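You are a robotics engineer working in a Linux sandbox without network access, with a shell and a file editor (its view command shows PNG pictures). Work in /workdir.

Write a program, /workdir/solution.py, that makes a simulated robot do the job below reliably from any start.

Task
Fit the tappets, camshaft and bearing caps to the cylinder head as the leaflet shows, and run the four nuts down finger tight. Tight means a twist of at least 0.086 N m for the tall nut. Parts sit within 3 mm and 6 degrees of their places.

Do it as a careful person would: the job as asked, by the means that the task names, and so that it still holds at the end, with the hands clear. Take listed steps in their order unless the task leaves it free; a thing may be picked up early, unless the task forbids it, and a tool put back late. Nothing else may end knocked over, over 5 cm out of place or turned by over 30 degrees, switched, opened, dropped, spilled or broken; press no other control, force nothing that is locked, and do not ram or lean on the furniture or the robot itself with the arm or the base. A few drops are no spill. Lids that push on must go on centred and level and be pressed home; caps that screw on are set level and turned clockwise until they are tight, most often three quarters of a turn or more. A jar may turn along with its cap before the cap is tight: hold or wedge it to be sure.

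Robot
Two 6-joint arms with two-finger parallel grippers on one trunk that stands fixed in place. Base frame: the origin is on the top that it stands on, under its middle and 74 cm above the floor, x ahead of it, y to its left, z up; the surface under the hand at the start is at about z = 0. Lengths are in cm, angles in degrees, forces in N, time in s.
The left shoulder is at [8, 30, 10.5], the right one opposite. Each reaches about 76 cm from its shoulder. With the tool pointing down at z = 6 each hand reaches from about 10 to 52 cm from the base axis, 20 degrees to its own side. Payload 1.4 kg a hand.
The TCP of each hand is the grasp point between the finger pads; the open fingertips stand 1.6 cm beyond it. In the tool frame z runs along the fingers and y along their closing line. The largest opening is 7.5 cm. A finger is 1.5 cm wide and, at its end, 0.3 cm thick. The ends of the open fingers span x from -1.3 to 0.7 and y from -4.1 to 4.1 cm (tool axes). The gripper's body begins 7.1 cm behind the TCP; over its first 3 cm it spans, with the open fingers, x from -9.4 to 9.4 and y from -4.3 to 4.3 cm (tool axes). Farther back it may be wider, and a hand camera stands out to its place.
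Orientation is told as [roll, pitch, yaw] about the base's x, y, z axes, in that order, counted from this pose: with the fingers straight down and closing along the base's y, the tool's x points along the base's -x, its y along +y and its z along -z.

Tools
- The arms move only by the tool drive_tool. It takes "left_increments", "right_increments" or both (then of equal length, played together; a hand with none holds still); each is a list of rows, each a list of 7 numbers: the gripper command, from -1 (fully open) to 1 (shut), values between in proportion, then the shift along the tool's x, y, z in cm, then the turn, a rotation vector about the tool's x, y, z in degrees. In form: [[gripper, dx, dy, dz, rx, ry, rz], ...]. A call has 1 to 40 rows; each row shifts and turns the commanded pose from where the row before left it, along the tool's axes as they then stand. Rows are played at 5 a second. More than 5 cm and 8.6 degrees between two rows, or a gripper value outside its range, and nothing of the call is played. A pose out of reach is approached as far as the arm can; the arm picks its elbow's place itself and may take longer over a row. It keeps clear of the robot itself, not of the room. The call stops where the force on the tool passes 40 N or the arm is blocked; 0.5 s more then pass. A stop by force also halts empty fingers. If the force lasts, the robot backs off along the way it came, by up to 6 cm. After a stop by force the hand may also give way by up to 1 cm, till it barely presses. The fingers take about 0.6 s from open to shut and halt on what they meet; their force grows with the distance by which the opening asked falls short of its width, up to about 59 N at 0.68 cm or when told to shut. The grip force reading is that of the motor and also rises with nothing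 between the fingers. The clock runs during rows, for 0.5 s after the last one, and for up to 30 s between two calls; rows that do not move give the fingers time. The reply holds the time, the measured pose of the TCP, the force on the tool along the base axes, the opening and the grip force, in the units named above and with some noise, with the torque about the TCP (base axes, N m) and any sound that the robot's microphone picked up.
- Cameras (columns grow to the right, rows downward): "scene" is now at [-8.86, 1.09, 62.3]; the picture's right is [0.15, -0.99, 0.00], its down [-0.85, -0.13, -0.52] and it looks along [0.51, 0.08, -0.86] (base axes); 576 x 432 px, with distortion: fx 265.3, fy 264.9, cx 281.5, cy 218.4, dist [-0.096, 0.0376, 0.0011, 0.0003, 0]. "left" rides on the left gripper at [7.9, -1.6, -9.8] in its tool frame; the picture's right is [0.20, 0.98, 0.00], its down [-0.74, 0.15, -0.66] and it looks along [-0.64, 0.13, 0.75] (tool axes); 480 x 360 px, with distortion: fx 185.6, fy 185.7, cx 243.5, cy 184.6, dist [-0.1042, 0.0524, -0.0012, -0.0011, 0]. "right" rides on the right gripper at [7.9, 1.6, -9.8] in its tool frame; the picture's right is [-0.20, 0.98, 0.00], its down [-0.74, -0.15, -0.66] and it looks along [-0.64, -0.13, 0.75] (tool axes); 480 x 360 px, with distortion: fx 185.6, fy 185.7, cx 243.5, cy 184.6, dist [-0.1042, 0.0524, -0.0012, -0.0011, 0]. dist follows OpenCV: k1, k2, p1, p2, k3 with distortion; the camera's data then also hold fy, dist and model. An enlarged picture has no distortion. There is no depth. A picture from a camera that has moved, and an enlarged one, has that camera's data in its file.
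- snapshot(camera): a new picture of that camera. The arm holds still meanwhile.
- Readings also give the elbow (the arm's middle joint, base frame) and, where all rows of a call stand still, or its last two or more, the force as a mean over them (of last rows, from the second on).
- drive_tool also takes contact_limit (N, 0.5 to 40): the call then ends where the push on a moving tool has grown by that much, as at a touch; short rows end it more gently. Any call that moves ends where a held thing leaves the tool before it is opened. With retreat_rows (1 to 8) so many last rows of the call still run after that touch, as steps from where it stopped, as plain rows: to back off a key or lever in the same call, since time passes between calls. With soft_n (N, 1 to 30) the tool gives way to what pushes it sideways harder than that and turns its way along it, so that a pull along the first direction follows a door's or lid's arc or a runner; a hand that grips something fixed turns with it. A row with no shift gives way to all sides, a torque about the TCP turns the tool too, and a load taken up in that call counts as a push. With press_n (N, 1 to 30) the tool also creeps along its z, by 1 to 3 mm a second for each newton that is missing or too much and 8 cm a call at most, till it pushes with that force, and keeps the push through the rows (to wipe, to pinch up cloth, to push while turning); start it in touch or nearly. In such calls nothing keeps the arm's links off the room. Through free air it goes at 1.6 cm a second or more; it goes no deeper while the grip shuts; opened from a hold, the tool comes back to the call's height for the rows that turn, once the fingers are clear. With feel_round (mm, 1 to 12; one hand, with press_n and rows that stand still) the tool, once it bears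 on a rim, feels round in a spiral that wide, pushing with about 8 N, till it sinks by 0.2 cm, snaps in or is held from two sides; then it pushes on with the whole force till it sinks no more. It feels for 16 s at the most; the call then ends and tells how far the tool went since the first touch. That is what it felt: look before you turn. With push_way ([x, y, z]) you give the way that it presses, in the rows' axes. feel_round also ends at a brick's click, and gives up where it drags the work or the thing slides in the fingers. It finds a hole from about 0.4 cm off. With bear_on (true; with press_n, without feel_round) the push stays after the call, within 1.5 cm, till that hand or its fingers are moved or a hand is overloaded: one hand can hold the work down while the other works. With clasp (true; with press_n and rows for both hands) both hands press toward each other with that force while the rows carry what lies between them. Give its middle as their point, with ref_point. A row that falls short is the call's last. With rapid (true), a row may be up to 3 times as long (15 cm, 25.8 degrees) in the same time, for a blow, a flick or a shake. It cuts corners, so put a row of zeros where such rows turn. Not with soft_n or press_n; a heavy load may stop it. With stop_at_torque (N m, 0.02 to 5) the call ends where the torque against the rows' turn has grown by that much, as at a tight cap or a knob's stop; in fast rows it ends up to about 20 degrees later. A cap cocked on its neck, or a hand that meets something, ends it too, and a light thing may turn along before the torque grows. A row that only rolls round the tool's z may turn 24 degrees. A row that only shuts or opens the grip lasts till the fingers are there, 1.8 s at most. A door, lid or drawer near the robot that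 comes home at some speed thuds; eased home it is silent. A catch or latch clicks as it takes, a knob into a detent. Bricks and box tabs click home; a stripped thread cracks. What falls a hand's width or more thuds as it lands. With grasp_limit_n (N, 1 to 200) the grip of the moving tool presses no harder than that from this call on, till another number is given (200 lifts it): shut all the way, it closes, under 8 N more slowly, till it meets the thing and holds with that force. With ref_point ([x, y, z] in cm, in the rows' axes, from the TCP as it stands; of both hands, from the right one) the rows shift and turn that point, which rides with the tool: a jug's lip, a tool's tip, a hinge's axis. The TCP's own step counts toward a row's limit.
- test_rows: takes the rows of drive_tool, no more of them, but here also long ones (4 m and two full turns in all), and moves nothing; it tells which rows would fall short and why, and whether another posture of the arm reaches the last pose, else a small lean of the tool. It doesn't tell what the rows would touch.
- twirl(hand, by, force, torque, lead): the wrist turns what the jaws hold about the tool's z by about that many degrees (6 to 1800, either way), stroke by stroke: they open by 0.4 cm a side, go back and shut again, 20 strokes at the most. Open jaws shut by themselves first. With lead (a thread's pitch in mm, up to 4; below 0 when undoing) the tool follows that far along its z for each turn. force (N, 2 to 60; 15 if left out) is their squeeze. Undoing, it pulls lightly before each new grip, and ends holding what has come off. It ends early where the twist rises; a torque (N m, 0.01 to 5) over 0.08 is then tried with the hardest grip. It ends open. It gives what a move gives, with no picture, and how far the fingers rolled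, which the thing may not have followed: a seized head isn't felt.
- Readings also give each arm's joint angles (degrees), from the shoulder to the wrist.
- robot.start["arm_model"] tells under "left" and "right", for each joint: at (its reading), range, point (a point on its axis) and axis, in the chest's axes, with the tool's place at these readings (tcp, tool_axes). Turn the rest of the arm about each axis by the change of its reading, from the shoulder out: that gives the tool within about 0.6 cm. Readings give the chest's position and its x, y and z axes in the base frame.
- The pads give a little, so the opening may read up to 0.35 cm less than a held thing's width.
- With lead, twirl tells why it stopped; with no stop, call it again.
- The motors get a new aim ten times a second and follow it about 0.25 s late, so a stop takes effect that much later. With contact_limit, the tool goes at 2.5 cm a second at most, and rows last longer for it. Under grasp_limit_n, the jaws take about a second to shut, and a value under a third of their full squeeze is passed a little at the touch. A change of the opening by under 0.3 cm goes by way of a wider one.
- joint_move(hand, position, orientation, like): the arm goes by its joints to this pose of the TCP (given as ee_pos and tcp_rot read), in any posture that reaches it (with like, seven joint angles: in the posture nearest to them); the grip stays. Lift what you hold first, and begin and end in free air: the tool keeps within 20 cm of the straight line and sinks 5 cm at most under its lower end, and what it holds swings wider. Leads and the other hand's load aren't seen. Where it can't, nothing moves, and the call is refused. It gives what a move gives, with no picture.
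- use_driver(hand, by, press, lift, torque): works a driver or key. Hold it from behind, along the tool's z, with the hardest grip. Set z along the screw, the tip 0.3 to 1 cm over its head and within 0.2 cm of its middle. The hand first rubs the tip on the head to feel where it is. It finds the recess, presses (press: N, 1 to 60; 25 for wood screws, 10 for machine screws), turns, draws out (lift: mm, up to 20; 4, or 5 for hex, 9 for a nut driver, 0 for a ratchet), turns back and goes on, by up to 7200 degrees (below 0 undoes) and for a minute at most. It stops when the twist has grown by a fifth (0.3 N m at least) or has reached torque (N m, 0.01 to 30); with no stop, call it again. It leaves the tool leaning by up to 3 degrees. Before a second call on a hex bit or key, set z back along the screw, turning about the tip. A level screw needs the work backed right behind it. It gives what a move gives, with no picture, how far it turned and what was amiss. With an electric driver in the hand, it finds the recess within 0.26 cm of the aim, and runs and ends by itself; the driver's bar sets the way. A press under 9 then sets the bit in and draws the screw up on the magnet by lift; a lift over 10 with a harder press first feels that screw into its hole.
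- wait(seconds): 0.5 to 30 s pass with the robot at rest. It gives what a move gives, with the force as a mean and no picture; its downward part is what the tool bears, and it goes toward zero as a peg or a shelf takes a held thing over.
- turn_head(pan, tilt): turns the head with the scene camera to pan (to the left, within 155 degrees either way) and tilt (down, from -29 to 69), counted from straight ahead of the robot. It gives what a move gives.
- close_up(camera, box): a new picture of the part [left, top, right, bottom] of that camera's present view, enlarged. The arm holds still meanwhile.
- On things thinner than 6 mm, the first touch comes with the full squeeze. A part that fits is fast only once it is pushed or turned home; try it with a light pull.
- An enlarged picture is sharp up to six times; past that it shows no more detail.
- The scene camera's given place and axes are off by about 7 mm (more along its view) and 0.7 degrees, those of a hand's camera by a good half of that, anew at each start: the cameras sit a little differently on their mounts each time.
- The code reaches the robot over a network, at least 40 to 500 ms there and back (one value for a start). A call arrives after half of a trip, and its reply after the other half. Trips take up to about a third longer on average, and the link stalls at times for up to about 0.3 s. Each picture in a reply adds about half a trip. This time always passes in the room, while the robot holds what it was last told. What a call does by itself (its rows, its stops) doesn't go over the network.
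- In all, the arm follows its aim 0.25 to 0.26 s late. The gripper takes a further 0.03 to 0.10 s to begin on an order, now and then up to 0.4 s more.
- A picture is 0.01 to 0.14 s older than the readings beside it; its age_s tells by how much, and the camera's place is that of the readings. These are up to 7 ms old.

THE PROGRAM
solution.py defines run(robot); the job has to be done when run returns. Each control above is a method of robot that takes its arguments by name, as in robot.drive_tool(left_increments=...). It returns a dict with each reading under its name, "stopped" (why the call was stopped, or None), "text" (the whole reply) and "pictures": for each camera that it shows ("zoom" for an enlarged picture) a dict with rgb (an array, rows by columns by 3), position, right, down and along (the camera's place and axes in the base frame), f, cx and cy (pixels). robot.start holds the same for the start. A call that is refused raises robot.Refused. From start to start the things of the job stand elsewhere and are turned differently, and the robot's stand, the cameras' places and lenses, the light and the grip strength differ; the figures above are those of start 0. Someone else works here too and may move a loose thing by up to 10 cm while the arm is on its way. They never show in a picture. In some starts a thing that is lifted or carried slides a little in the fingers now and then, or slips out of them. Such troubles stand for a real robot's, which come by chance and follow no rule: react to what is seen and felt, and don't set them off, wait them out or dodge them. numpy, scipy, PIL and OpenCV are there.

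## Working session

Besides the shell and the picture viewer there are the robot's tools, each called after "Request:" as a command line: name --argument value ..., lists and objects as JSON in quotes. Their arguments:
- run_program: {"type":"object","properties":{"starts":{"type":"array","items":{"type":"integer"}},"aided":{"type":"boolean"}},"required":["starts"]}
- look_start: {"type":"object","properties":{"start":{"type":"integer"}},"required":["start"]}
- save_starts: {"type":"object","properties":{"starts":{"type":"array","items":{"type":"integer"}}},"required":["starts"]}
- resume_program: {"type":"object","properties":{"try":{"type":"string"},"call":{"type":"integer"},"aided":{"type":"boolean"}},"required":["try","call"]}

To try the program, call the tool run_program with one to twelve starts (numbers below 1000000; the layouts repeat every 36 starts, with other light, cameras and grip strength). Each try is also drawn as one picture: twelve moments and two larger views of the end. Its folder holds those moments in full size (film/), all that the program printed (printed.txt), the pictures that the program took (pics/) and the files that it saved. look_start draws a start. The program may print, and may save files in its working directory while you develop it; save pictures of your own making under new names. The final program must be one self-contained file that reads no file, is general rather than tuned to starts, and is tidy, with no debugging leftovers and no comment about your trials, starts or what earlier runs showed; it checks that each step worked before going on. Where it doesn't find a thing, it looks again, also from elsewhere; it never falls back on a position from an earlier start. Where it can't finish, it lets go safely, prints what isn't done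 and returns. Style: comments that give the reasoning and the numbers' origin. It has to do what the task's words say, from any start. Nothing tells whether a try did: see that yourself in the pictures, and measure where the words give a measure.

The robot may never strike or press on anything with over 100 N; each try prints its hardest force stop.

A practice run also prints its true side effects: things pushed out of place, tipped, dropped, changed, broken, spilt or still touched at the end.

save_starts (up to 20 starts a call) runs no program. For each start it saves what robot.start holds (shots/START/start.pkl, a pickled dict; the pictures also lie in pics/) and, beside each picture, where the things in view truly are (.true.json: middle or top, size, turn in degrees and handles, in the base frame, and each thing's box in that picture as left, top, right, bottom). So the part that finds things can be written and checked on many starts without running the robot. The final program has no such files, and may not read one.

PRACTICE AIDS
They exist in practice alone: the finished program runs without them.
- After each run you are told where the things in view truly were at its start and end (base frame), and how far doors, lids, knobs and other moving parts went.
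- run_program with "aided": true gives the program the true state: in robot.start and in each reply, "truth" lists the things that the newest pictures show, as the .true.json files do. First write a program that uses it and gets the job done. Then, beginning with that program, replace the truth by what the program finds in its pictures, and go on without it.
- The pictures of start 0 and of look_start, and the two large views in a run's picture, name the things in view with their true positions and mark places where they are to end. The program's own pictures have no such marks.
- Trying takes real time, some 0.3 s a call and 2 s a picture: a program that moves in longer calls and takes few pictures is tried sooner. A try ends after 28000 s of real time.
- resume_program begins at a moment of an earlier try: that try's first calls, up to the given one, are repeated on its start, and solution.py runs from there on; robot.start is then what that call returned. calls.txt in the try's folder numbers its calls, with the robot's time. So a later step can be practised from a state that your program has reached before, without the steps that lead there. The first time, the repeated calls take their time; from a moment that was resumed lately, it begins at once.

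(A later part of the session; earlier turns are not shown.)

Request:
run_program --starts '[0,3,10,19,2,16]' --aided true

```text
start 0: the program ran to its end; ended at 354 s after 231 calls; force stops 0; side effects: none; picture: runs/018_start0/film.png
truly, at the start (base frame, cm): small black tappet middle [30.5, -31.6, 1.3], turned 115.0 degrees; large bright tappet middle [40.4, -19.7, 1.3], turned 8.0 degrees; small black tappet middle [45.5, 30.3, 1.3], turned -165.0 degrees; bearing cap middle [16.4, 13.5, 0.9], turned 9.0 degrees; bearing cap middle [44.7, -34.1, 0.9], turned -100.0 degrees; camshaft middle [44.0, 5.7, 3.7], turned -90.0 degrees; tall nut middle [33.2, 26.0, 0.7], turned 112.0 degrees; tall nut middle [21.5, 31.1, 0.7], turned -91.0 degrees; tall nut middle [37.2, -14.6, 0.7], turned -3.0 degrees; tall nut middle [17.3, -1.7, 0.7], turned 81.0 degrees; leaflet middle [61.8, 1.2, 13.3], turned -87.0 degrees
truly, at the end (base frame, cm): small black tappet middle [31.0, -4.3, 7.3], turned 160.0 degrees; large bright tappet middle [31.0, 2.9, 7.3], turned 72.0 degrees; large bright tappet middle [31.0, 7.7, 7.3], turned 82.0 degrees; small black tappet middle [31.0, 14.9, 7.3], turned 150.0 degrees; bearing cap middle [16.4, 13.5, 0.9], turned 9.0 degrees; bearing cap middle [44.7, -34.1, 0.9], turned -100.0 degrees; camshaft middle [44.0, 8.6, 4.1], turned -90.0 degrees; tall nut middle [33.2, 26.0, 0.7], turned 112.0 degrees; tall nut middle [21.5, 31.1, 0.7], turned -91.0 degrees; tall nut middle [37.2, -14.6, 0.7], turned -3.0 degrees; tall nut middle [17.3, -1.7, 0.7], turned 81.0 degrees
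224 scene sees nut rank 1 merit -0.10 covered 0.01 0.41 66 
     224 scene sees cap rank 2 merit 0.26 covered 0.73 0.38 166 
     225 scene sees cap rank 0 merit 0.74 covered 1.00 0.77 186 
     225 scene sees nut rank 0 merit 0.22 covered 0.24 0.28 94 
     226 scene sees cap rank 0 merit 0.84 covered 1.00 0.87 186 
     226 scene sees nut rank 0 merit 0.22 covered 0.31 0.27 94 
     227 scene sees nut rank 0 merit 0.87 covered 1.00 0.94 94 
     228 scene sees nut rank 0 merit 0.90 covered 1.00 0.98 94 
     229 scene sees nut rank 0 merit 0.88 covered 1.00 0.96 94 
     230 scene sees nut rank 0 merit 0.89 covered 1.00 0.96 94 
     231 scene sees camshaft  0.58 280 
231 t344 survey: missing [] head [ 30.91   5.22] 0.09 cpu 50.40 
      cap [ 16.26  13.46   0.85] yaw -171 tilt 0 (array([-0.14, -0.04, -0.05]), 9.0, 0)
      cap [ 44.55 -34.09   0.85] yaw -99 tilt 0 (array([-0.15,  0.01, -0.05]), -100.0, 0)
      nut [ 21.37  31.04   0.71] yaw 147 tilt 0 (array([-0.13, -0.06,  0.01]), -91.0, 0)
      nut [17.14 -1.75  0.72] yaw 142 tilt 0 (array([-0.16, -0.05,  0.02]), 81.0, 0)
      nut [ 33.01  25.94   0.69] yaw 112 tilt 0 (array([-0.19, -0.06, -0.01]), 112.0, 0)
      nut [ 37.05 -14.66   0.70] yaw 117 tilt 0 (array([-0.15, -0.06,  0.00]), -3.0, 0)
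      camshaft [ 45.90   8.42   1.84] yaw 92 tilt 119 (array([ 1.90, -0.18, -2.26]), -90.0, 8)
Setback: no hand can bring the camshaft.
231 t344 TROUBLE at ['step', 'fit_next'] [('left', array([ 25.76,  36.95,  16.89])), ('right', array([ 26.26, -37.04,  16.46]))] 
Setback: no hand can bring the camshaft.
231 t344 TROUBLE at ['step', 'fit_next'] [('left', array([ 25.76,  36.95,  16.89])), ('right', array([ 26.26, -37.04,  16.46]))] 
Setback: no hand can bring the camshaft.
231 t344 TROUBLE at ['step', 'fit_next'] [('left', array([ 25.76,  36.95,  16.89])), ('right', array([ 26.26, -37.04,  16.46]))] 
Setback: no hand can bring the camshaft.
231 t344 TROUBLE at ['step', 'fit_next'] [('left', array([ 25.76,  36.95,  16.89])), ('right', array([ 26.26, -37.04,  16.46]))] 
Setback: no hand can bring the camshaft.
231 t344 TROUBLE at ['step', 'fit_next'] [('left', array([ 25.76,  36.95,  16.89])), ('right', array([ 26.26, -37.04,  16.46]))] 
Not done: the camshaft is not fitted; the cap at -6.0 cm is not fitted; the cap at 6.0 cm is not fitted; the nut at -2.8, -6.0 cm is not fitted; the nut at -2.8, 6.0 cm is not fitted; the nut at 2.8, -6.0 cm is not fitted; the nut at 2.8, 6.0 cm is not fitted.
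real 456 cpu 73

start 3: the program ran to its end; ended at 1748 s after 1035 calls; force stops 0; side effects: none; picture: runs/018_start3/film.png
truly, at the start (base frame, cm): small black tappet middle [49.2, -42.4, 1.3], turned 32.0 degrees; large bright tappet middle [22.8, -50.8, 1.3], turned 135.0 degrees; large bright tappet middle [33.7, 21.4, 1.3], turned 65.0 degrees; small black tappet middle [49.1, -3.1, 1.3], turned 45.0 degrees; bearing cap middle [12.3, 16.1, 0.9], turned -74.0 degrees; bearing cap middle [17.3, -28.6, 0.9], turned -162.0 degrees; camshaft middle [37.4, 2.9, 2.3], turned 100.0 degrees; tall nut middle [48.2, 25.5, 0.7], turned -119.0 degrees; tall nut middle [49.7, 19.5, 0.7], turned -5.0 degrees; tall nut middle [37.2, -40.8, 0.7], turned 35.0 degrees; tall nut middle [39.0, -35.2, 0.7], turned -171.0 degrees; leaflet middle [64.8, -3.9, 13.3], turned -84.0 degrees
truly, at the end (base frame, cm): small black tappet middle [31.0, -24.3, 7.3], turned 77.0 degrees; large bright tappet middle [31.0, -17.1, 7.3], turned -134.0 degrees; large bright tappet middle [31.0, -12.3, 7.3], turned 36.0 degrees; small black tappet middle [31.0, -5.1, 7.3], turned 31.0 degrees; bearing cap middle [31.0, -8.7, 10.9], turned -91.0 degrees; bearing cap middle [31.0, -20.8, 10.9], turned -90.0 degrees; camshaft middle [31.0, -13.3, 10.0], turned -90.0 degrees; tall nut middle [28.2, -8.7, 12.5], turned -168.0 degrees; tall nut middle [33.8, -8.7, 12.5], turned -47.0 degrees; tall nut middle [33.8, -20.7, 12.5], turned 13.0 degrees; tall nut middle [28.2, -20.7, 12.5], turned -162.0 degrees
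12] [-0.45  0.13 -0.43] F [-1.00 -1.00 -0.00] op 1.68 15.4
   992 grip err [ 0.02  0.10 -0.12] [-0.51  0.13 -0.62] F [-2.00 -1.00  0.00] op 1.65 15.4
   996 grip err [ 0.09  0.16 -0.17] [-0.77  0.23 -0.52] F [-2.00 -1.00  1.00] op 1.65 15.7
     1000 right sees Head  0.99 20 [-0.02  0.10  0.03] [ 0.07 -0.04  0.01]
     1001 right sees nut  0.94 74 [ 0.05 -0.01  0.03] [-0.39  0.31  1.09]
1001 t1711    nut [ 0.03 -0.03 -0.83] -61.33 0.49 [('tall nu', [33.8, -8.7, 12.5], -31.0, 0)]
   1002 grip err [ 0.09  0.19 -0.17] [-0.16  0.13  0.44] F [-1.00 -1.00  0.00] op 1.68 14.6
   1003 !! ['stopped in row 3 (right hand): the torque grew by the amount asked; the commanded pose is now the measured one']
   1003 snug  F [-0.00 -0.00 -0.00] op 1.68 14.8
     1006 right sees Head  0.99 46 [-0.04  0.09  0.03] [ 0.13  0.06  0.01]
     1007 right sees nut  0.92 73 [ 0.03  0.01 -0.02] [ -0.23   0.14 -13.83]
1007 t1716    nut [ 0.02 -0.02 -0.84] -75.16 0.27 [('tall nu', [33.8, -8.7, 12.5], -45.0, 0)]
1007 t1716 stroke 9.42 right 30 [36.12 14.48 84.29 69.28 87.96 -7.68] 
     1010 right sees Head  0.95 60 [-0.02  0.11  0.04] [ 0.17  0.01 -0.01]
     1011 right sees nut  0.87 74 [ 0.04 -0.01  0.01] [-0.35  0.10 -0.02]
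1011 t1719    nut [ 0.02 -0.03 -0.85] -75.17 0.37 [('tall nu', [33.8, -8.7, 12.5], -45.0, 0)]
   1016 proved 0.00  F [-2.00 -2.00  1.00] op 0.0 31.3
     1019 right sees Head  0.89 59 [-0.02  0.10  0.05] [ 0.06 -0.20 -0.05]
     1020 right sees nut  0.93 74 [ 0.03  0.04  0.00] [-0.47  0.40  0.34]
1020 t1729    nut [ 0.02 -0.03 -0.80] -74.84 0.61 [('tall nu', [33.8, -8.7, 12.5], -45.0, 0)]
1020 t1729    turned -0.34 
Setback: a nut still turns.
1020 t1729 TROUBLE at ['step', 'tighten'] [('left', array([ 25.95,  37.29,  17.21])), ('right', array([34.04, -8.44, 17.42]))] 
1021 t1732 stroke 9.73 right 30 [36.12 14.49 84.20 69.38 87.88 -8.00] 
     1024 right sees Head  0.95 59 [ 0.01  0.05  0.03] [ 0.04 -0.01  0.08]
     1025 right sees nut  0.87 74 [ 0.04 -0.00 -0.02] [-0.27  0.37 -0.24]
1025 t1735    nut [ 0.02 -0.03 -0.84] -75.08 0.46 [('tall nu', [33.8, -8.7, 12.5], -45.0, 0)]
   1030 proved 0.14  F [-3.00 -4.00  0.00] op 1.82 18.2
     1033 right sees Head  0.88 59 [-0.02  0.08  0.05] [-0.00 -0.08 -0.05]
     1034 right sees nut  0.98 73 [ 0.02  0.04 -0.02] [-0.24  0.33 -1.74]
1034 t1745    nut [ 0.01 -0.02 -0.82] -76.82 0.41 [('tall nu', [33.8, -8.7, 12.5], -47.0, 0)]
1034 t1745    turned 1.74 
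All parts are fitted and the four nuts are tight.
real 2180 cpu 56

start 10: the program ran to its end; ended at 1696 s after 1020 calls; force stops 0; side effects: none; picture: runs/018_start10/film.png
truly, at the start (base frame, cm): small black tappet middle [41.7, -8.0, 1.3], turned 142.0 degrees; large bright tappet middle [12.4, -21.8, 1.3], turned 109.0 degrees; large bright tappet middle [34.7, 48.7, 1.3], turned 174.0 degrees; small black tappet middle [19.9, 16.9, 1.3], turned 122.0 degrees; bearing cap middle [49.6, 26.4, 0.9], turned 80.0 degrees; bearing cap middle [15.6, 1.6, 0.9], turned -84.0 degrees; camshaft middle [38.9, 12.3, 2.2], turned 92.0 degrees; tall nut middle [13.9, 13.6, 0.7], turned -40.0 degrees; tall nut middle [24.6, 31.0, 0.7], turned 124.0 degrees; tall nut middle [36.6, -18.7, 0.7], turned 152.0 degrees; tall nut middle [48.9, -9.2, 0.7], turned -11.0 degrees; leaflet middle [63.6, -6.0, 13.3], turned -88.0 degrees
truly, at the end (base frame, cm): small black tappet middle [31.0, -4.3, 7.3], turned 157.0 degrees; large bright tappet middle [31.0, 2.9, 7.3], turned -177.0 degrees; large bright tappet middle [31.0, 7.7, 7.3], turned 114.0 degrees; small black tappet middle [31.0, 14.9, 7.3], turned 107.0 degrees; bearing cap middle [31.0, 11.3, 10.9], turned 89.0 degrees; bearing cap middle [31.0, -0.7, 10.9], turned -90.0 degrees; camshaft middle [31.0, 6.6, 10.0], turned -90.0 degrees; tall nut middle [28.2, 11.3, 12.5], turned -106.0 degrees; tall nut middle [33.8, 11.3, 12.5], turned 15.0 degrees; tall nut middle [28.2, -0.7, 12.5], turned -164.0 degrees; tall nut middle [33.8, -0.7, 12.5], turned 16.0 degrees
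[-1.00  3.00  1.00] op 1.67 14.8
   956 grip err [ 0.10 -0.01 -0.18] [-0.71  0.31 -0.62] F [-2.00  2.00 -0.00] op 1.67 14.6
   960 grip err [ 0.15 -0.02 -0.16] [-0.65  0.36 -0.52] F [-1.00  3.00 -0.00] op 1.67 15.3
   964 grip err [ 0.22  0.00 -0.29] [-0.76  0.22 -0.40] F [-2.00  3.00  0.00] op 1.67 14.3
   968 grip err [ 0.18 -0.02 -0.20] [-0.58  0.22 -0.42] F [-2.00  3.00 -1.00] op 1.67 14.3
   972 grip err [ 0.14 -0.04 -0.22] [-0.68  0.22 -0.45] F [-2.00  3.00  0.00] op 1.67 15.2
   976 grip err [ 0.23 -0.04 -0.19] [-0.62  0.32 -0.59] F [-1.00  2.00 -0.00] op 1.67 14.2
   980 grip err [ 0.18 -0.01 -0.20] [-0.51  0.12 -0.53] F [-2.00  2.00 -0.00] op 1.67 14.4
   984 grip err [ 0.10 -0.02 -0.19] [-0.75  0.21 -0.34] F [-3.00  2.00 -1.00] op 1.67 14.7
   988 grip err [ 0.19 -0.04 -0.17] [-0.84  0.45 -0.40] F [-2.00  2.00  0.00] op 1.67 13.7
   992 grip err [ 0.16 -0.00 -0.26] [-0.84  0.26 -0.52] F [-1.00  1.00  1.00] op 1.67 13.9
   996 grip err [ 0.16 -0.03 -0.22] [-0.61  0.35 -0.38] F [ 1.00  0.00 -0.00] op 1.67 14.1
     1000 left sees Head  0.85 135 [-0.02  0.03 -0.01] [ 0.13 -0.04 -0.09]
     1001 left sees nut  0.92 76 [ 0.03  0.03 -0.03] [-0.41  0.19  0.38]
1001 t1676    nut [ 0.01 -0.01 -0.78] -58.38 0.45 [('tall nu', [28.2, 11.3, 12.5], -88.0, 0)]
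   1002 grip err [ 0.03 -0.03 -0.19] [-0.72  0.38  0.10] F [ 1.00  1.00 -0.00] op 1.67 13.7
   1003 !! ['stopped in row 3 (left hand): the torque grew by the amount asked; the commanded pose is now the measured one']
   1003 snug  F [-0.00  2.00  0.00] op 1.67 14.6
     1006 left sees Head  0.91 152 [ 0.00  0.03 -0.02] [-0.02 -0.02 -0.16]
     1007 left sees nut  0.94 76 [ 0.05  0.02 -0.02] [ -0.12   0.11 -15.86]
1007 t1682    nut [ 0.01 -0.03 -0.75] -74.24 0.17 [('tall nu', [28.2, 11.3, 12.5], -104.0, 0)]
1007 t1682 stroke 9.22 left 30 [-37.87   0.54 100.37  67.78  86.45 -23.52] 
     1010 left sees Head  0.92 152 [ 0.00  0.02 -0.01] [-0.06 -0.03 -0.14]
     1011 left sees nut  0.92 76 [ 0.03  0.01 -0.03] [-0.29  0.20  0.23]
1011 t1684    nut [ 0.00 -0.03 -0.77] -74.01 0.35 [('tall nu', [28.2, 11.3, 12.5], -104.0, 0)]
   1015 proved 0.18  F [ 1.00 -2.00  1.00] op 1.84 16.5
     1018 left sees Head  0.90 182 [ 0.05  0.01 -0.04] [-0.07 -0.30 -0.13]
     1019 left sees nut  0.88 76 [ 0.00  0.00  0.06] [-0.47  0.23 -2.19]
1019 t1693    nut [ 0.00 -0.00 -0.71] -76.20 0.52 [('tall nu', [28.2, 11.3, 12.5], -106.0, 0)]
1019 t1693    turned 2.19 
All parts are fitted and the four nuts are tight.
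real 2098 cpu 52

start 19: the program ran to its end; ended at 1781 s after 958 calls; force stops 0; side effects: none; picture: runs/018_start19/film.png
truly, at the start (base frame, cm): small black tappet middle [42.0, -20.9, 1.3], turned -106.0 degrees; large bright tappet middle [34.2, -45.4, 1.3], turned -120.0 degrees; large bright tappet middle [38.9, 14.9, 1.3], turned -67.0 degrees; small black tappet middle [6.8, 6.9, 1.3], turned -161.0 degrees; bearing cap middle [27.9, 20.9, 0.9], turned 31.0 degrees; bearing cap middle [22.1, -31.5, 0.9], turned 48.0 degrees; camshaft middle [35.2, -16.6, 2.3], turned -86.0 degrees; tall nut middle [56.4, 16.0, 0.7], turned -150.0 degrees; tall nut middle [12.4, 15.7, 0.7], turned 180.0 degrees; tall nut middle [33.4, -34.3, 0.7], turned 28.0 degrees; leaflet middle [59.3, -13.4, 13.3], turned -88.0 degrees
truly, at the end (base frame, cm): small black tappet middle [26.0, 4.9, 7.3], turned -61.0 degrees; large bright tappet middle [26.0, -7.1, 7.3], turned -30.0 degrees; large bright tappet middle [26.0, -2.3, 7.3], turned -113.0 degrees; small black tappet middle [26.0, -14.3, 7.3], turned 154.0 degrees; bearing cap middle [26.0, 1.3, 10.9], turned 89.0 degrees; bearing cap middle [25.9, -10.7, 10.9], turned 91.0 degrees; camshaft middle [26.0, -3.4, 10.0], turned -90.0 degrees; tall nut middle [28.8, -10.7, 12.5], turned 132.0 degrees; tall nut middle [28.8, 1.3, 12.5], turned 132.0 degrees; tall nut middle [23.2, 1.3, 12.5], turned 72.0 degrees; tall nut middle [23.2, -10.7, 12.5], turned -166.0 degrees; leaflet middle [59.3, -13.4, 13.3], turned -88.0 degrees
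-0.42  0.71 -0.12] F [-2.00 -0.00  0.00] op 1.68 15.9
   894 grip err [ 0.13  0.18 -0.03] [-0.59  0.54 -0.90] F [-3.00 -2.00  0.00] op 1.65 16.0
   898 grip err [ 0.08  0.09 -0.04] [-0.52  0.53 -0.90] F [-2.00 -0.00 -2.00] op 1.68 15.5
   902 grip err [ 0.09  0.11 -0.07] [-0.77  0.34 -1.09] F [-3.00 -1.00 -0.00] op 1.68 16.3
   906 grip err [ 0.12  0.11 -0.09] [-0.59  0.56 -0.99] F [-2.00 -1.00 -1.00] op 1.65 16.0
   910 grip err [ 0.09  0.12 -0.11] [-0.67  0.54 -1.09] F [-3.00 -1.00 -1.00] op 1.68 16.0
   914 grip err [ 0.04  0.14 -0.05] [-0.75  0.65 -0.88] F [-2.00 -2.00  0.00] op 1.68 16.0
   918 grip err [ 0.06  0.07 -0.08] [-0.68  0.55 -0.90] F [-1.00 -0.00  0.00] op 1.65 16.4
   922 grip err [ 0.12  0.17 -0.06] [-0.78  0.53 -0.82] F [-2.00  0.00 -0.00] op 1.68 15.8
   926 grip err [ 0.10  0.10 -0.12] [-0.75  0.56 -0.90] F [-1.00 -2.00  0.00] op 1.68 15.8
   930 grip err [ 0.15  0.19 -0.13] [-0.68  0.43 -0.81] F [-3.00 -2.00  1.00] op 1.68 15.4
   934 grip err [ 0.11  0.08 -0.10] [-0.53  0.56 -1.09] F [-2.00 -0.00  0.00] op 1.68 16.1
     938 right sees Head  0.67 93 [-0.01 -0.04 -0.07] [-0.09 -0.11  0.00]
     939 right sees nut  0.86 76 [-0.01 -0.04 -0.01] [ 0.30  0.17  0.81]
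939 t1756    nut [ 0.04 -0.03 -0.82] 63.24 0.35 [('tall nu', [28.8, -10.7, 12.5], 153.0, 0)]
   940 grip err [ 0.12  0.11 -0.08] [-0.55  0.57 -0.19] F [-3.00 -1.00 -1.00] op 1.68 16.2
   941 !! ['stopped in row 3 (right hand): the torque grew by the amount asked; the commanded pose is now the measured one']
   941 snug  F [ 0.00  0.00 -0.00] op 1.68 16.6
     944 right sees Head  0.91 67 [-0.01 -0.08 -0.09] [-0.13 -0.10  0.11]
     945 right sees nut  0.87 76 [ 0.01 -0.01  0.02] [  0.24   0.36 -16.86]
945 t1764    nut [ 0.01 -0.00 -0.79] 46.37 0.43 [('tall nu', [28.8, -10.7, 12.5], 137.0, 0)]
945 t1764 stroke 9.16 right 30 [39.02  0.90 99.62 64.79 86.34 -5.35] 
     948 right sees Head  0.94 62 [-0.03 -0.05 -0.02] [-0.06 -0.14  0.02]
     949 right sees nut  0.87 76 [ 0.01 -0.01 -0.03] [ 0.29  0.33  0.01]
949 t1766    nut [ 0.01 -0.01 -0.80] 46.38 0.44 [('tall nu', [28.8, -10.7, 12.5], 137.0, 0)]
   953 proved 0.15  F [-1.00 -3.00  1.00] op 1.83 18.7
     956 right sees Head  0.87 84 [-0.04 -0.06 -0.07] [-0.02 -0.18  0.02]
     957 right sees nut  0.91 76 [ 0.03 -0.01  0.01] [ 0.32  0.58 -4.47]
957 t1777    nut [ 0.01  0.01 -0.76] 41.91 0.66 [('tall nu', [28.8, -10.7, 12.5], 132.0, 0)]
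957 t1777    turned 4.47 
All parts are fitted and the four nuts are tight.
real 2143 cpu 51

start 2: the program ran to its end; ended at 1609 s after 906 calls; force stops 0; side effects: none; picture: runs/018_start2/film.png
truly, at the start (base frame, cm): small black tappet middle [19.4, -35.9, 1.3], turned 101.0 degrees; large bright tappet middle [26.5, -27.7, 1.3], turned 161.0 degrees; large bright tappet middle [43.5, 20.5, 1.3], turned -96.0 degrees; small black tappet middle [36.5, 16.2, 1.3], turned -36.0 degrees; bearing cap middle [13.4, 16.7, 0.9], turned -114.0 degrees; camshaft middle [44.0, -4.3, 3.7], turned -90.0 degrees; tall nut middle [41.6, 37.1, 0.7], turned 22.0 degrees; tall nut middle [36.1, 29.2, 0.7], turned 174.0 degrees; tall nut middle [23.5, -16.1, 0.7], turned -61.0 degrees; tall nut middle [55.5, -25.9, 0.7], turned -158.0 degrees; leaflet middle [65.4, -0.1, 13.3], turned -86.0 degrees
truly, at the end (base frame, cm): small black tappet middle [31.0, -14.3, 7.3], turned -154.0 degrees; large bright tappet middle [31.0, -7.1, 7.3], turned -153.0 degrees; large bright tappet middle [31.0, -2.3, 7.3], turned -140.0 degrees; small black tappet middle [31.0, 4.9, 7.3], turned -51.0 degrees; bearing cap middle [31.0, 1.3, 10.9], turned -90.0 degrees; bearing cap middle [30.9, -10.7, 10.9], turned 90.0 degrees; camshaft middle [31.0, -3.3, 10.0], turned -90.0 degrees; tall nut middle [28.2, 1.3, 12.5], turned -46.0 degrees; tall nut middle [33.8, 1.3, 12.5], turned 73.0 degrees; tall nut middle [33.8, -10.7, 12.5], turned -47.0 degrees; tall nut middle [28.2, -10.7, 12.5], turned -164.0 degrees
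 0.23 -0.07 -0.21] F [-2.00 -1.00  0.00] op 1.68 13.0
   841 grip err [ 0.10  0.09 -0.05] [-0.11  0.04  0.23] F [-3.00 -2.00  1.00] op 1.68 13.6
   845 grip err [ 0.08  0.21 -0.05] [-0.26  0.04  0.04] F [-1.00 -0.00 -0.00] op 1.68 13.9
   849 grip err [ 0.08  0.04 -0.01] [-0.19  0.14  0.33] F [-4.00 -2.00  1.00] op 1.68 12.5
   853 grip err [ 0.08  0.16 -0.01] [-0.05 -0.08 -0.06] F [-4.00 -1.00 -0.00] op 1.68 13.5
   857 grip err [ 0.10  0.14 -0.10] [-0.02  0.15  0.23] F [-3.00 -3.00  1.00] op 1.68 12.7
   861 grip err [ 0.07  0.07 -0.05] [-0.04  0.05  0.09] F [-5.00 -2.00  0.00] op 1.68 13.2
   865 grip err [ 0.11  0.10 -0.06] [-0.16  0.04  0.04] F [-2.00 -2.00  1.00] op 1.68 13.9
   869 grip err [ 0.10  0.10 -0.07] [-0.18  0.11  0.23] F [-5.00 -1.00  0.00] op 1.68 14.1
   873 grip err [ 0.14  0.09 -0.03] [ 0.03  0.05  0.04] F [-1.00  2.00  0.00] op 1.68 13.3
   877 grip err [ 0.09  0.15 -0.09] [-0.04  0.14  0.15] F [-1.00 -1.00 -0.00] op 1.68 13.4
   881 grip err [ 0.08  0.17  0.02] [-0.03 -0.08  0.04] F [-2.00 -1.00 -1.00] op 1.68 13.6
     885 right sees Head  0.67 68 [-0.03  0.01 -0.01] [-0.00  0.03  0.09]
     886 right sees nut  0.79 76 [ 0.01 -0.03 -0.01] [ 0.24  0.15  0.36]
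886 t1586    nut [ 0.03 -0.02 -0.85] 59.64 0.28 [('tall nu', [33.8, -10.7, 12.5], -30.0, 0)]
   887 grip err [ 0.09  0.15 -0.02] [ 0.18  0.03  0.63] F [-3.00 -2.00  0.00] op 1.68 13.9
   888 !! ['stopped in row 3 (right hand): the torque grew by the amount asked; the commanded pose is now the measured one']
   888 snug  F [-1.00 -0.00 -0.00] op 1.68 13.7
     891 right sees Head  0.86 64 [-0.02 -0.05 -0.04] [ 0.03 -0.10  0.05]
     892 right sees nut  0.84 55 [ 0.05 -0.05 -0.01] [  0.10   0.40 -15.71]
892 t1592    nut [ 0.03 -0.01 -0.79] 43.93 0.41 [('tall nu', [33.8, -10.7, 12.5], -45.0, 0)]
892 t1592 stroke 9.18 right 30 [34.24 10.56 89.17 66.60 88.05 -8.24] 
     895 right sees Head  0.90 61 [-0.01 -0.02  0.01] [ 0.13 -0.10  0.06]
     896 right sees nut  0.85 76 [ 0.06 -0.01 -0.07] [ 0.26  0.18  0.50]
896 t1595    nut [ 0.01  0.00 -0.81] 44.44 0.31 [('tall nu', [33.8, -10.7, 12.5], -45.0, 0)]
   901 proved 0.17  F [-2.00 -3.00  0.00] op 1.85 18.1
     904 right sees Head  0.88 78 [-0.00 -0.04 -0.03] [ 0.04 -0.21  0.02]
     905 right sees nut  0.85 76 [ 0.07 -0.04 -0.04] [ 0.17  0.54 -1.59]
905 t1606    nut [ 0.02  0.00 -0.77] 42.85 0.57 [('tall nu', [33.8, -10.7, 12.5], -47.0, 0)]
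905 t1606    turned 1.59 
All parts are fitted and the four nuts are tight.
real 1956 cpu 46

start 16: the program ran to its end; ended at 1707 s after 919 calls; force stops 0; side effects: none; picture: runs/018_start16/film.png
truly, at the start (base frame, cm): small black tappet middle [24.1, -17.8, 1.3], turned 94.0 degrees; large bright tappet middle [31.3, -19.4, 1.3], turned -139.0 degrees; large bright tappet middle [34.3, 25.4, 1.3], turned -11.0 degrees; small black tappet middle [51.8, 33.9, 1.3], turned 102.0 degrees; bearing cap middle [28.3, 39.1, 0.9], turned -59.0 degrees; bearing cap middle [28.1, -30.0, 0.9], turned -8.0 degrees; camshaft middle [44.4, 13.1, 2.0], turned 100.0 degrees; tall nut middle [17.3, 28.9, 0.7], turned 146.0 degrees; tall nut middle [39.4, 42.4, 0.7], turned 85.0 degrees; tall nut middle [42.1, -11.2, 0.7], turned 117.0 degrees; tall nut middle [21.7, -12.8, 0.7], turned -175.0 degrees; leaflet middle [59.7, 4.7, 13.3], turned -87.0 degrees
truly, at the end (base frame, cm): small black tappet middle [26.0, -4.3, 7.3], turned 110.0 degrees; large bright tappet middle [26.0, 2.9, 7.3], turned -94.0 degrees; large bright tappet middle [26.0, 7.7, 7.3], turned -55.0 degrees; small black tappet middle [26.0, 14.9, 7.3], turned 57.0 degrees; bearing cap middle [25.9, 11.3, 10.9], turned -90.0 degrees; bearing cap middle [26.0, -0.7, 10.9], turned -90.0 degrees; camshaft middle [26.0, 6.7, 10.0], turned -90.0 degrees; tall nut middle [23.2, 11.3, 12.5], turned -107.0 degrees; tall nut middle [28.8, 11.3, 12.5], turned 14.0 degrees; tall nut middle [28.8, -0.7, 12.5], turned 136.0 degrees; tall nut middle [23.2, -0.7, 12.5], turned -165.0 degrees
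9  0.11  0.07] F [-2.00  2.00 -0.00] op 1.66 14.7
   854 grip err [ 0.05  0.01 -0.10] [-0.59  0.23 -0.64] F [-2.00  4.00 -0.00] op 1.66 15.1
   858 grip err [ 0.15  0.01 -0.07] [-0.62  0.22 -0.49] F [-0.00  2.00  0.00] op 1.66 12.7
   862 grip err [ 0.07  0.03 -0.10] [-0.75  0.13 -0.51] F [-2.00  2.00  0.00] op 1.66 15.7
   866 grip err [-0.03 -0.01 -0.10] [-0.63  0.23 -0.44] F [-1.00  2.00  0.00] op 1.66 12.5
   870 grip err [ 0.05  0.01 -0.13] [-0.51  0.12 -0.34] F [-1.00  2.00  0.00] op 1.66 12.6
   874 grip err [ 0.08  0.03 -0.14] [-0.54  0.12 -0.55] F [-2.00  3.00 -0.00] op 1.66 14.7
   878 grip err [ 0.06 -0.00 -0.14] [-0.65  0.32 -0.51] F [ 0.00  1.00  0.00] op 1.66 13.2
   882 grip err [ 0.11  0.01 -0.17] [-0.75  0.23 -0.51] F [-1.00  1.00 -0.00] op 1.66 14.4
   886 grip err [ 0.05  0.03 -0.12] [-0.61  0.23 -0.70] F [-0.00  1.00 -0.00] op 1.66 14.7
   890 grip err [ 0.09  0.01 -0.15] [-0.83  0.33 -0.49] F [-1.00  2.00  0.00] op 1.66 15.0
   894 grip err [ 0.03  0.01 -0.06] [-0.76  0.13 -0.51] F [-1.00  3.00  0.00] op 1.66 14.9
     898 left sees Head  0.90 141 [-0.00 -0.04 -0.02] [-0.02 -0.11 -0.15]
     899 left sees nut  0.90 76 [-0.00  0.02 -0.00] [-0.06 -0.29  0.38]
899 t1683    nut [ 0.00 -0.02 -0.78] -178.17 0.30 [('tall nu', [23.2, 11.3, 12.5], -88.0, 0)]
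   900 grip err [ 0.01 -0.02 -0.06] [-0.63  0.19 -0.08] F [ 0.00  3.00  0.00] op 1.66 15.8
   901 !! ['stopped in row 3 (left hand): the torque grew by the amount asked; the commanded pose is now the measured one']
   901 snug  F [-1.00  1.00  0.00] op 1.66 15.9
     904 left sees Head  0.93 150 [ 0.08 -0.00 -0.01] [-0.08 -0.16  0.01]
     905 left sees nut  0.94 76 [ 0.03  0.01  0.02] [ -0.10  -0.41 -16.18]
905 t1689    nut [-0.01 -0.01 -0.78] 165.65 0.42 [('tall nu', [23.2, 11.3, 12.5], -104.0, 0)]
905 t1689 stroke 9.27 left 30 [-47.92  -7.40 107.33  68.00  80.01 -32.95] 
     908 left sees Head  0.92 154 [ 0.04 -0.01 -0.02] [-0.11 -0.12 -0.01]
     909 left sees nut  0.93 76 [ 0.03  0.02  0.03] [ 0.00 -0.42 -0.02]
909 t1692    nut [-0.01 -0.01 -0.77] 165.63 0.42 [('tall nu', [23.2, 11.3, 12.5], -104.0, 0)]
   914 proved 0.18  F [ 2.00 -3.00  2.00] op 1.84 17.6
     917 left sees Head  0.88 186 [ 0.02 -0.06  0.00] [-0.10 -0.22 -0.03]
     918 left sees nut  0.91 94 [-0.01 -0.01  0.03] [ 0.13 -0.33 -2.59]
918 t1703    nut [ 0.01  0.01 -0.74] 163.04 0.36 [('tall nu', [23.2, 11.3, 12.5], -107.0, 0)]
918 t1703    turned 2.59 
All parts are fitted and the four nuts are tight.
real 2036 cpu 50
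```

View /workdir/runs/018_start10/film.png

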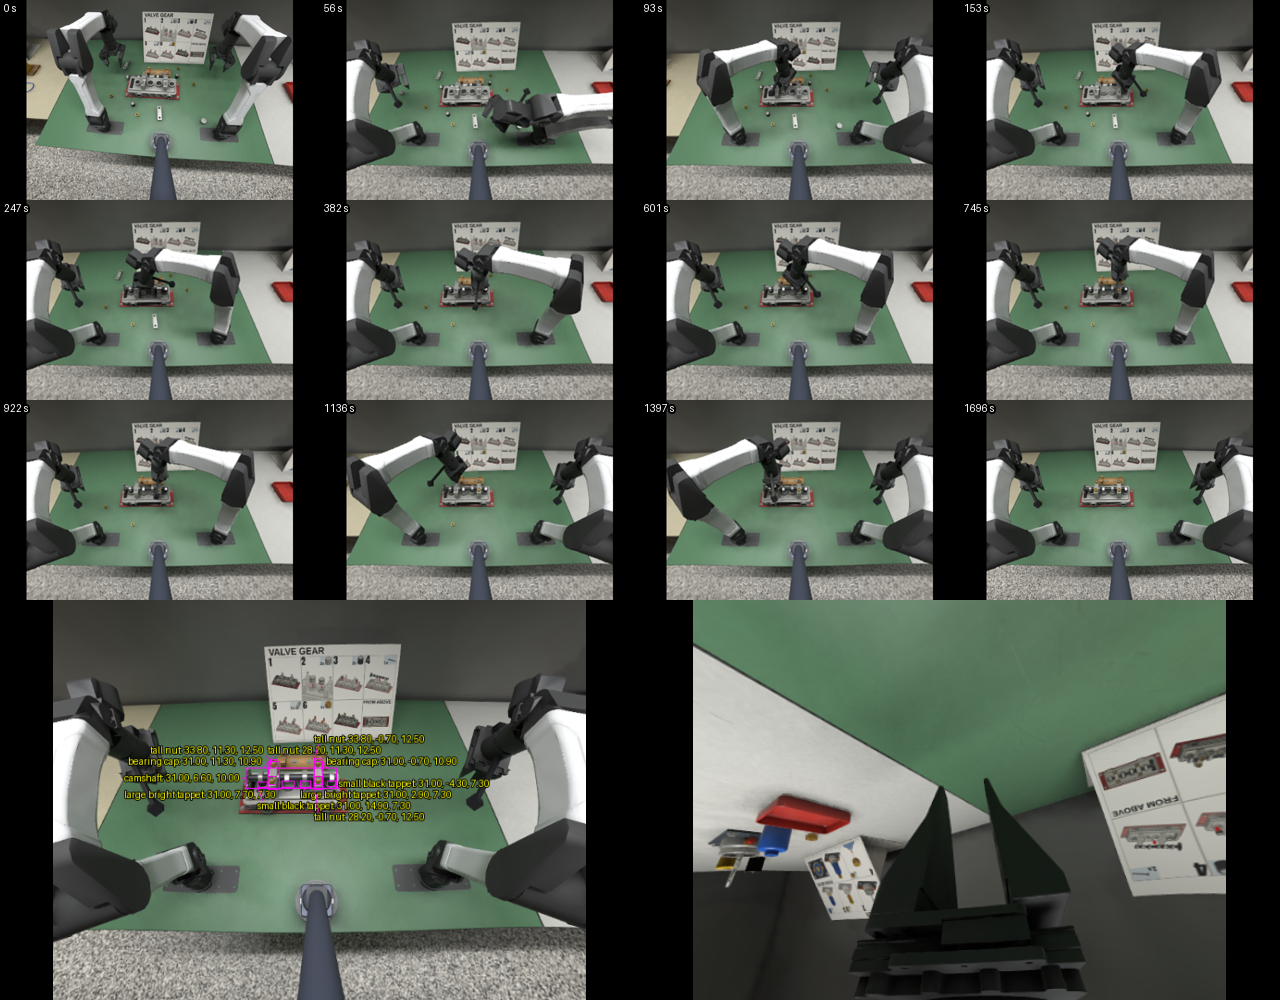

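```bash
cd /workdir; for k in 0 3 10 19 2 16; do echo == $k; grep -n "Setback\|TROUBLE\|!!" runs/018_start$k/printed.txt | grep -v "torque grew" | cut -c1-250; done; grep -v "scene sees" runs/018_start0/printed.txt | cut -c1-200 | tail -90 | head -70
```

```text
== 0
47:Setback: a large tappet is not where it should be.
48:54 t100 TROUBLE at ['step', 'fit_next', 'bring', 'pick', 'locate'] [('left', array([ 22.38,  41.19,   6.46])), ('right', array([ 26.48, -37.17,  16.59]))] 
152:   179 !! ['stopped in row 8 (right hand): the held thing left the tool; the commanded pose is now the measured one']
153:Setback: a part slipped out of the fingers.
154:179 t272 TROUBLE at ['step', 'fit_next', 'bring', 'insert', 'travel', 'glide', 'drive'] [('left', array([ 25.82,  37.15,  16.60])), ('right', array([ 31.96,   6.95,  20.64]))] 
180:Setback: a camshaft is not where it should be.
181:199 t306 TROUBLE at ['step', 'fit_next', 'bring', 'pick', 'locate'] [('left', array([ 45.21,   7.72,   6.80])), ('right', array([ 26.26, -37.04,  16.46]))] 
207:Setback: a camshaft is not where it should be.
208:217 t336 TROUBLE at ['step', 'fit_next', 'bring', 'pick', 'locate'] [('left', array([ 46.68,   7.61,   7.05])), ('right', array([ 26.26, -37.04,  16.46]))] 
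232:Setback: no hand can bring the camshaft.
233:231 t344 TROUBLE at ['step', 'fit_next'] [('left', array([ 25.76,  36.95,  16.89])), ('right', array([ 26.26, -37.04,  16.46]))] 
234:Setback: no hand can bring the camshaft.
235:231 t344 TROUBLE at ['step', 'fit_next'] [('left', array([ 25.76,  36.95,  16.89])), ('right', array([ 26.26, -37.04,  16.46]))] 
236:Setback: no hand can bring the camshaft.
237:231 t344 TROUBLE at ['step', 'fit_next'] [('left', array([ 25.76,  36.95,  16.89])), ('right', array([ 26.26, -37.04,  16.46]))] 
238:Setback: no hand can bring the camshaft.
239:231 t344 TROUBLE at ['step', 'fit_next'] [('left', array([ 25.76,  36.95,  16.89])), ('right', array([ 26.26, -37.04,  16.46]))] 
240:Setback: no hand can bring the camshaft.
241:231 t344 TROUBLE at ['step', 'fit_next'] [('left', array([ 25.76,  36.95,  16.89])), ('right', array([ 26.26, -37.04,  16.46]))] 
== 3
66:Setback: a large tappet is not where it should be.
67:76 t116 TROUBLE at ['step', 'fit_next', 'bring', 'pick', 'locate'] [('left', array([ 32.88,  21.63,   6.44])), ('right', array([ 25.70, -38.03,  17.27]))] 
144:   165 !! ['stopped in row 2 (left hand): the held thing left the tool; the commanded pose is now the measured one']
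513:Setback: a nut still turns.
514:1020 t1729 TROUBLE at ['step', 'tighten'] [('left', array([ 25.95,  37.29,  17.21])), ('right', array([34.04, -8.44, 17.42]))] 
== 10
== 19
149:   214 !! ['stopped in row 8 (left hand): the held thing left the tool; the commanded pose is now the measured one']
150:Setback: a part slipped out of the fingers.
151:214 t295 TROUBLE at ['step', 'fit_next', 'bring', 'insert', 'travel', 'glide', 'drive'] [('left', array([ 29.01,  11.26,  15.07])), ('right', array([ 25.44, -37.56,  16.79]))] 
400:Setback: the hand's camera does not make out the head.
401:756 t1375 TROUBLE at ['step', 'fit_next', 'bring', 'check_seat', 'seen_on_head', 'head_near'] [('left', array([28.44, -9.93, 18.19])), ('right', array([ 26.25, -37.39,  16.93]))] 
== 2
== 16
   115 seat err [-0.03 -0.09 -0.06] [ 0.32  0.16 -0.04] F [ 3.00 -1.00  2.00] op 2.76 58.9
     118 left sees Head  0.76 303 [-0.21 -0.13  0.02] [-0.19  0.14 -0.21]
     119 left sees large tappet  0.73 98 [-0.04 -0.02 -0.11] [-0.08  0.09 -0.00]
119 t184    seat off [-0.01 -0.01 -0.16] [-0.08  0.09 -0.00] [('large b', [31.0, 7.7, 7.3], 82.0, 0)]
121 t189 move small tappet right 4.37 [ 30.40 -31.63  -0.03] the small tappet at -9.6 cm lean 8.00 [ -2.00  -1.00 127.00  44.00  91.00  -7.00] [47.00 21.00 86.00 63.00 92.00 -3.00] 
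     124 right sees small tappet  0.90 118 [-0.20 -0.14 -0.19] [-0.02  0.46 -0.08]
     126 right sees small tappet  0.80 118 [ 0.02 -0.02  0.01] [ 0.02  0.04 -0.02]
   127 down err [-0.09 -0.02  0.04] [-0.00  0.24  0.04] F [ 1.00  1.00  3.00] op 3.99 0.0
   128 shut err [-0.08 -0.08  0.02] [ 0.19  0.13  0.05] F [ 0.00 -0.00  2.00] op 2.27 59.2
   129 lifted  F [-0.00 -1.00 -2.00] op 2.27 59.5
     130 right sees small tappet held 0.94 83 [ 0.02  0.03 -0.01] [ 0.13 -0.14  0.01]
     132 right sees small tappet held 0.95 83 [-0.00  0.00 -0.00] [ 0.10  0.15  0.00]
     133 right sees Head  0.80 197 [ 0.04 -0.06 -0.09] [-0.15  0.15 -0.09]
     135 right sees Head  0.82 192 [-0.05 -0.02 -0.06] [-0.05  0.21  0.03]
   137 hover err [ 0.03  0.04 -0.06] [-0.25  0.19 -0.01] F [ 3.00  4.00  1.00] op 2.27 59.0
   138 peck err [-0.06 -0.05 -0.64] [-0.27 -0.01 -0.07] F [ 3.00  6.00  2.00] op 2.27 59.7
   139 seat err [-0.03 -0.03  0.02] [-0.27 -0.01 -0.07] F [ 3.00  4.00  1.00] op 2.27 59.5
     142 right sees Head  0.83 185 [-0.04 -0.00 -0.06] [-0.14  0.14  0.07]
     143 right sees small tappet  0.79 118 [-0.08  0.00 -0.09] [ 0.37  0.12 -0.00]
143 t216    seat off [-0.02 -0.00 -0.18] [ 0.37  0.12 -0.00] [('small b', [31.0, -4.3, 7.3], 160.0, 0)]
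144 t220 move small tappet left 4.41 [45.22 30.33 -0.05] the small tappet at 9.6 cm lean 8.00 [  1.00  30.00  87.00  54.00  91.00   2.00] [-32.00   6.00 105.00  61.00  92.00  14.00] 
     147 left sees small tappet  0.91 118 [ 0.06  0.08 -0.32] [ 0.45  0.15 -0.05]
     149 left sees small tappet  0.86 118 [-0.02  0.01 -0.01] [ 0.12  0.16  0.05]
   150 down err [ 0.04  0.06  0.11] [ 0.04 -0.17 -0.04] F [ 1.00  0.00  3.00] op 3.95 0.2
   151 shut err [-0.04  0.05 -0.04] [ 0.08  0.13 -0.04] F [-1.00 -1.00  2.00] op 2.24 58.9
   152 lifted  F [-0.00  0.00 -3.00] op 2.24 59.5
     153 left sees small tappet held 0.96 80 [ 0.02  0.02 -0.01] [-0.09 -0.06  0.01]
     155 left sees small tappet held 0.95 80 [-0.01 -0.00  0.01] [-0.06 -0.04 -0.00]
     156 left sees Head  0.88 249 [ 0.03 -0.03 -0.01] [-0.03 -0.16  0.11]
     158 left sees Head  0.88 245 [ 0.06  0.03 -0.03] [ 0.02 -0.18  0.13]
   162 hover err [-0.16 -0.00  0.01] [ 0.13  0.25  0.05] F [ 2.00 -0.00  1.00] op 2.24 59.0
   163 peck err [-0.05 -0.10 -0.59] [ 0.24 -0.15 -0.03] F [ 0.00 -0.00  2.00] op 2.24 59.2
   164 seat err [-0.03 -0.11  0.06] [ 0.26 -0.06 -0.03] F [ 0.00 -1.00  2.00] op 2.24 59.0
     167 left sees Head  0.87 245 [ 0.02 -0.00  0.02] [-0.03 -0.10  0.04]
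     168 left sees small tappet  0.75 118 [-0.04 -0.00 -0.09] [-0.33  0.31 -0.00]
168 t251    seat off [-0.01 -0.00 -0.13] [-0.33  0.31 -0.00] [('small b', [31.0, 14.9, 7.3], 150.0, 0)]
169 t255 move camshaft right 4.22 [ 43.94   4.34   3.54] the camshaft lean 26.02 [ 48.00  36.00  78.00  38.00  94.00 -51.00] [ 62.00  19.00  88.00  46.00 100.00 -38.00] 
     172 right sees camshaft  0.73 285 [-0.05 -0.16 -0.09] [-0.20  0.21 -0.10]
     174 right sees camshaft  0.74 264 [-0.04 -0.04 -0.06] [ 0.10  0.07 -0.04]
   175 down err [ 0.08 -0.13  0.21] [-0.02  0.01  0.16] F [-4.00 -4.00  0.00] op 3.36 0.0
   176 shut err [ 0.05 -0.11  0.18] [-0.17 -0.05  0.01] F [-1.00  1.00  3.00] op 1.71 58.7
   177 lifted  F [-1.00 -1.00 -8.00] op 1.71 58.9
     178 right sees camshaft held 0.86 195 [-0.01  0.02 -0.06] [-0.13  1.31 -0.09]
   179 !! ['stopped in row 8 (right hand): the held thing left the tool; the commanded pose is now the measured one']
Setback: a part slipped out of the fingers.
179 t272 TROUBLE at ['step', 'fit_next', 'bring', 'insert', 'travel', 'glide', 'drive'] [('left', array([ 25.82,  37.15,  16.60])), ('right', array([ 31.96,   6.95,  20.64]))] 
196 t288 survey: missing [] head [ 30.91   5.22] 0.09 cpu 34.57 
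      cap [ 16.26  13.46   0.85] yaw -171 tilt 0 (array([-0.14, -0.04, -0.05]), 9.0, 0)
      cap [ 44.56 -34.09   0.85] yaw -99 tilt 0 (array([-0.14,  0.01, -0.05]), -100.0, 0)
      nut [ 21.37  31.04   0.71] yaw 147 tilt 0 (array([-0.13, -0.06,  0.01]), -91.0, 0)
      nut [17.14 -1.75  0.72] yaw 82 tilt 0 (array([-0.16, -0.05,  0.02]), 81.0, 0)
      nut [ 33.01  25.94   0.69] yaw 112 tilt 0 (array([-0.19, -0.06, -0.01]), 112.0, 0)
      nut [ 37.06 -14.66   0.70] yaw 117 tilt 0 (array([-0.14, -0.06,  0.00]), -3.0, 0)
      camshaft [ 45.68   8.42   2.06] yaw 94 tilt 49 (array([ 1.68, -0.18, -2.04]), -90.0, 8)
196 t288 move camshaft left 10.93 [ 45.74   7.43   2.00] [ 41.16  40.70   1.95] lean 50.73 [-31.00  46.00  60.00  69.00  96.00  56.00] [ 35.00  27.00 103.00  44.00 131.00  -1.00] 
     199 left sees camshaft  0.35 246 [-0.47 -0.10  0.51] [-1.32  2.52 -0.42]
Setback: a camshaft is not where it should be.
199 t306 TROUBLE at ['step', 'fit_next', 'bring', 'pick', 'locate'] [('left', array([ 45.21,   7.72,   6.80])), ('right', array([ 26.26, -37.04,  16.46]))] 
214 t318 survey: missing [] head [ 30.91   5.22] 0.09 cpu 42.33 
      cap [ 16.26  13.46   0.85] yaw -171 tilt 0 (array([-0.14, -0.04, -0.05]), 9.0, 0)
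      cap [ 44.56 -34.09   0.85] yaw -99 tilt 0 (array([-0.14,  0.01, -0.05]), -100.0, 0)
      nut [ 21.37  31.04   0.71] yaw 147 tilt 0 (array([-0.13, -0.06,  0.01]), -91.0, 0)
      nut [17.14 -1.75  0.72] yaw 82 tilt 0 (array([-0.16, -0.05,  0.02]), 81.0, 0)
      nut [ 33.01  25.94   0.69] yaw 113 tilt 0 (array([-0.19, -0.06, -0.01]), 112.0, 0)
      nut [ 37.05 -14.66   0.70] yaw 117 tilt 0 (array([-0.15, -0.06,  0.00]), -3.0, 0)
      camshaft [ 45.69   8.42   2.05] yaw 94 tilt 49 (array([ 1.69, -0.18, -2.05]), -90.0, 8)
214 t318 move camshaft left 10.88 [ 45.75   7.42   1.99] [ 35.05  41.35   1.95] lean 65.82 [-22.00  43.00  68.00  62.00 123.00  60.00] [ 28.00  -4.00 135.00  18.00 102.00   1.00] 
     217 left sees camshaft  0.40 163 [-0.61  0.47  0.04] [  2.64 145.61  -3.37]
Setback: a camshaft is not where it should be.
217 t336 TROUBLE at ['step', 'fit_next', 'bring', 'pick', 'locate'] [('left', array([ 46.68,   7.61,   7.05])), ('right', array([ 26.26, -37.04,  16.46]))] 
```

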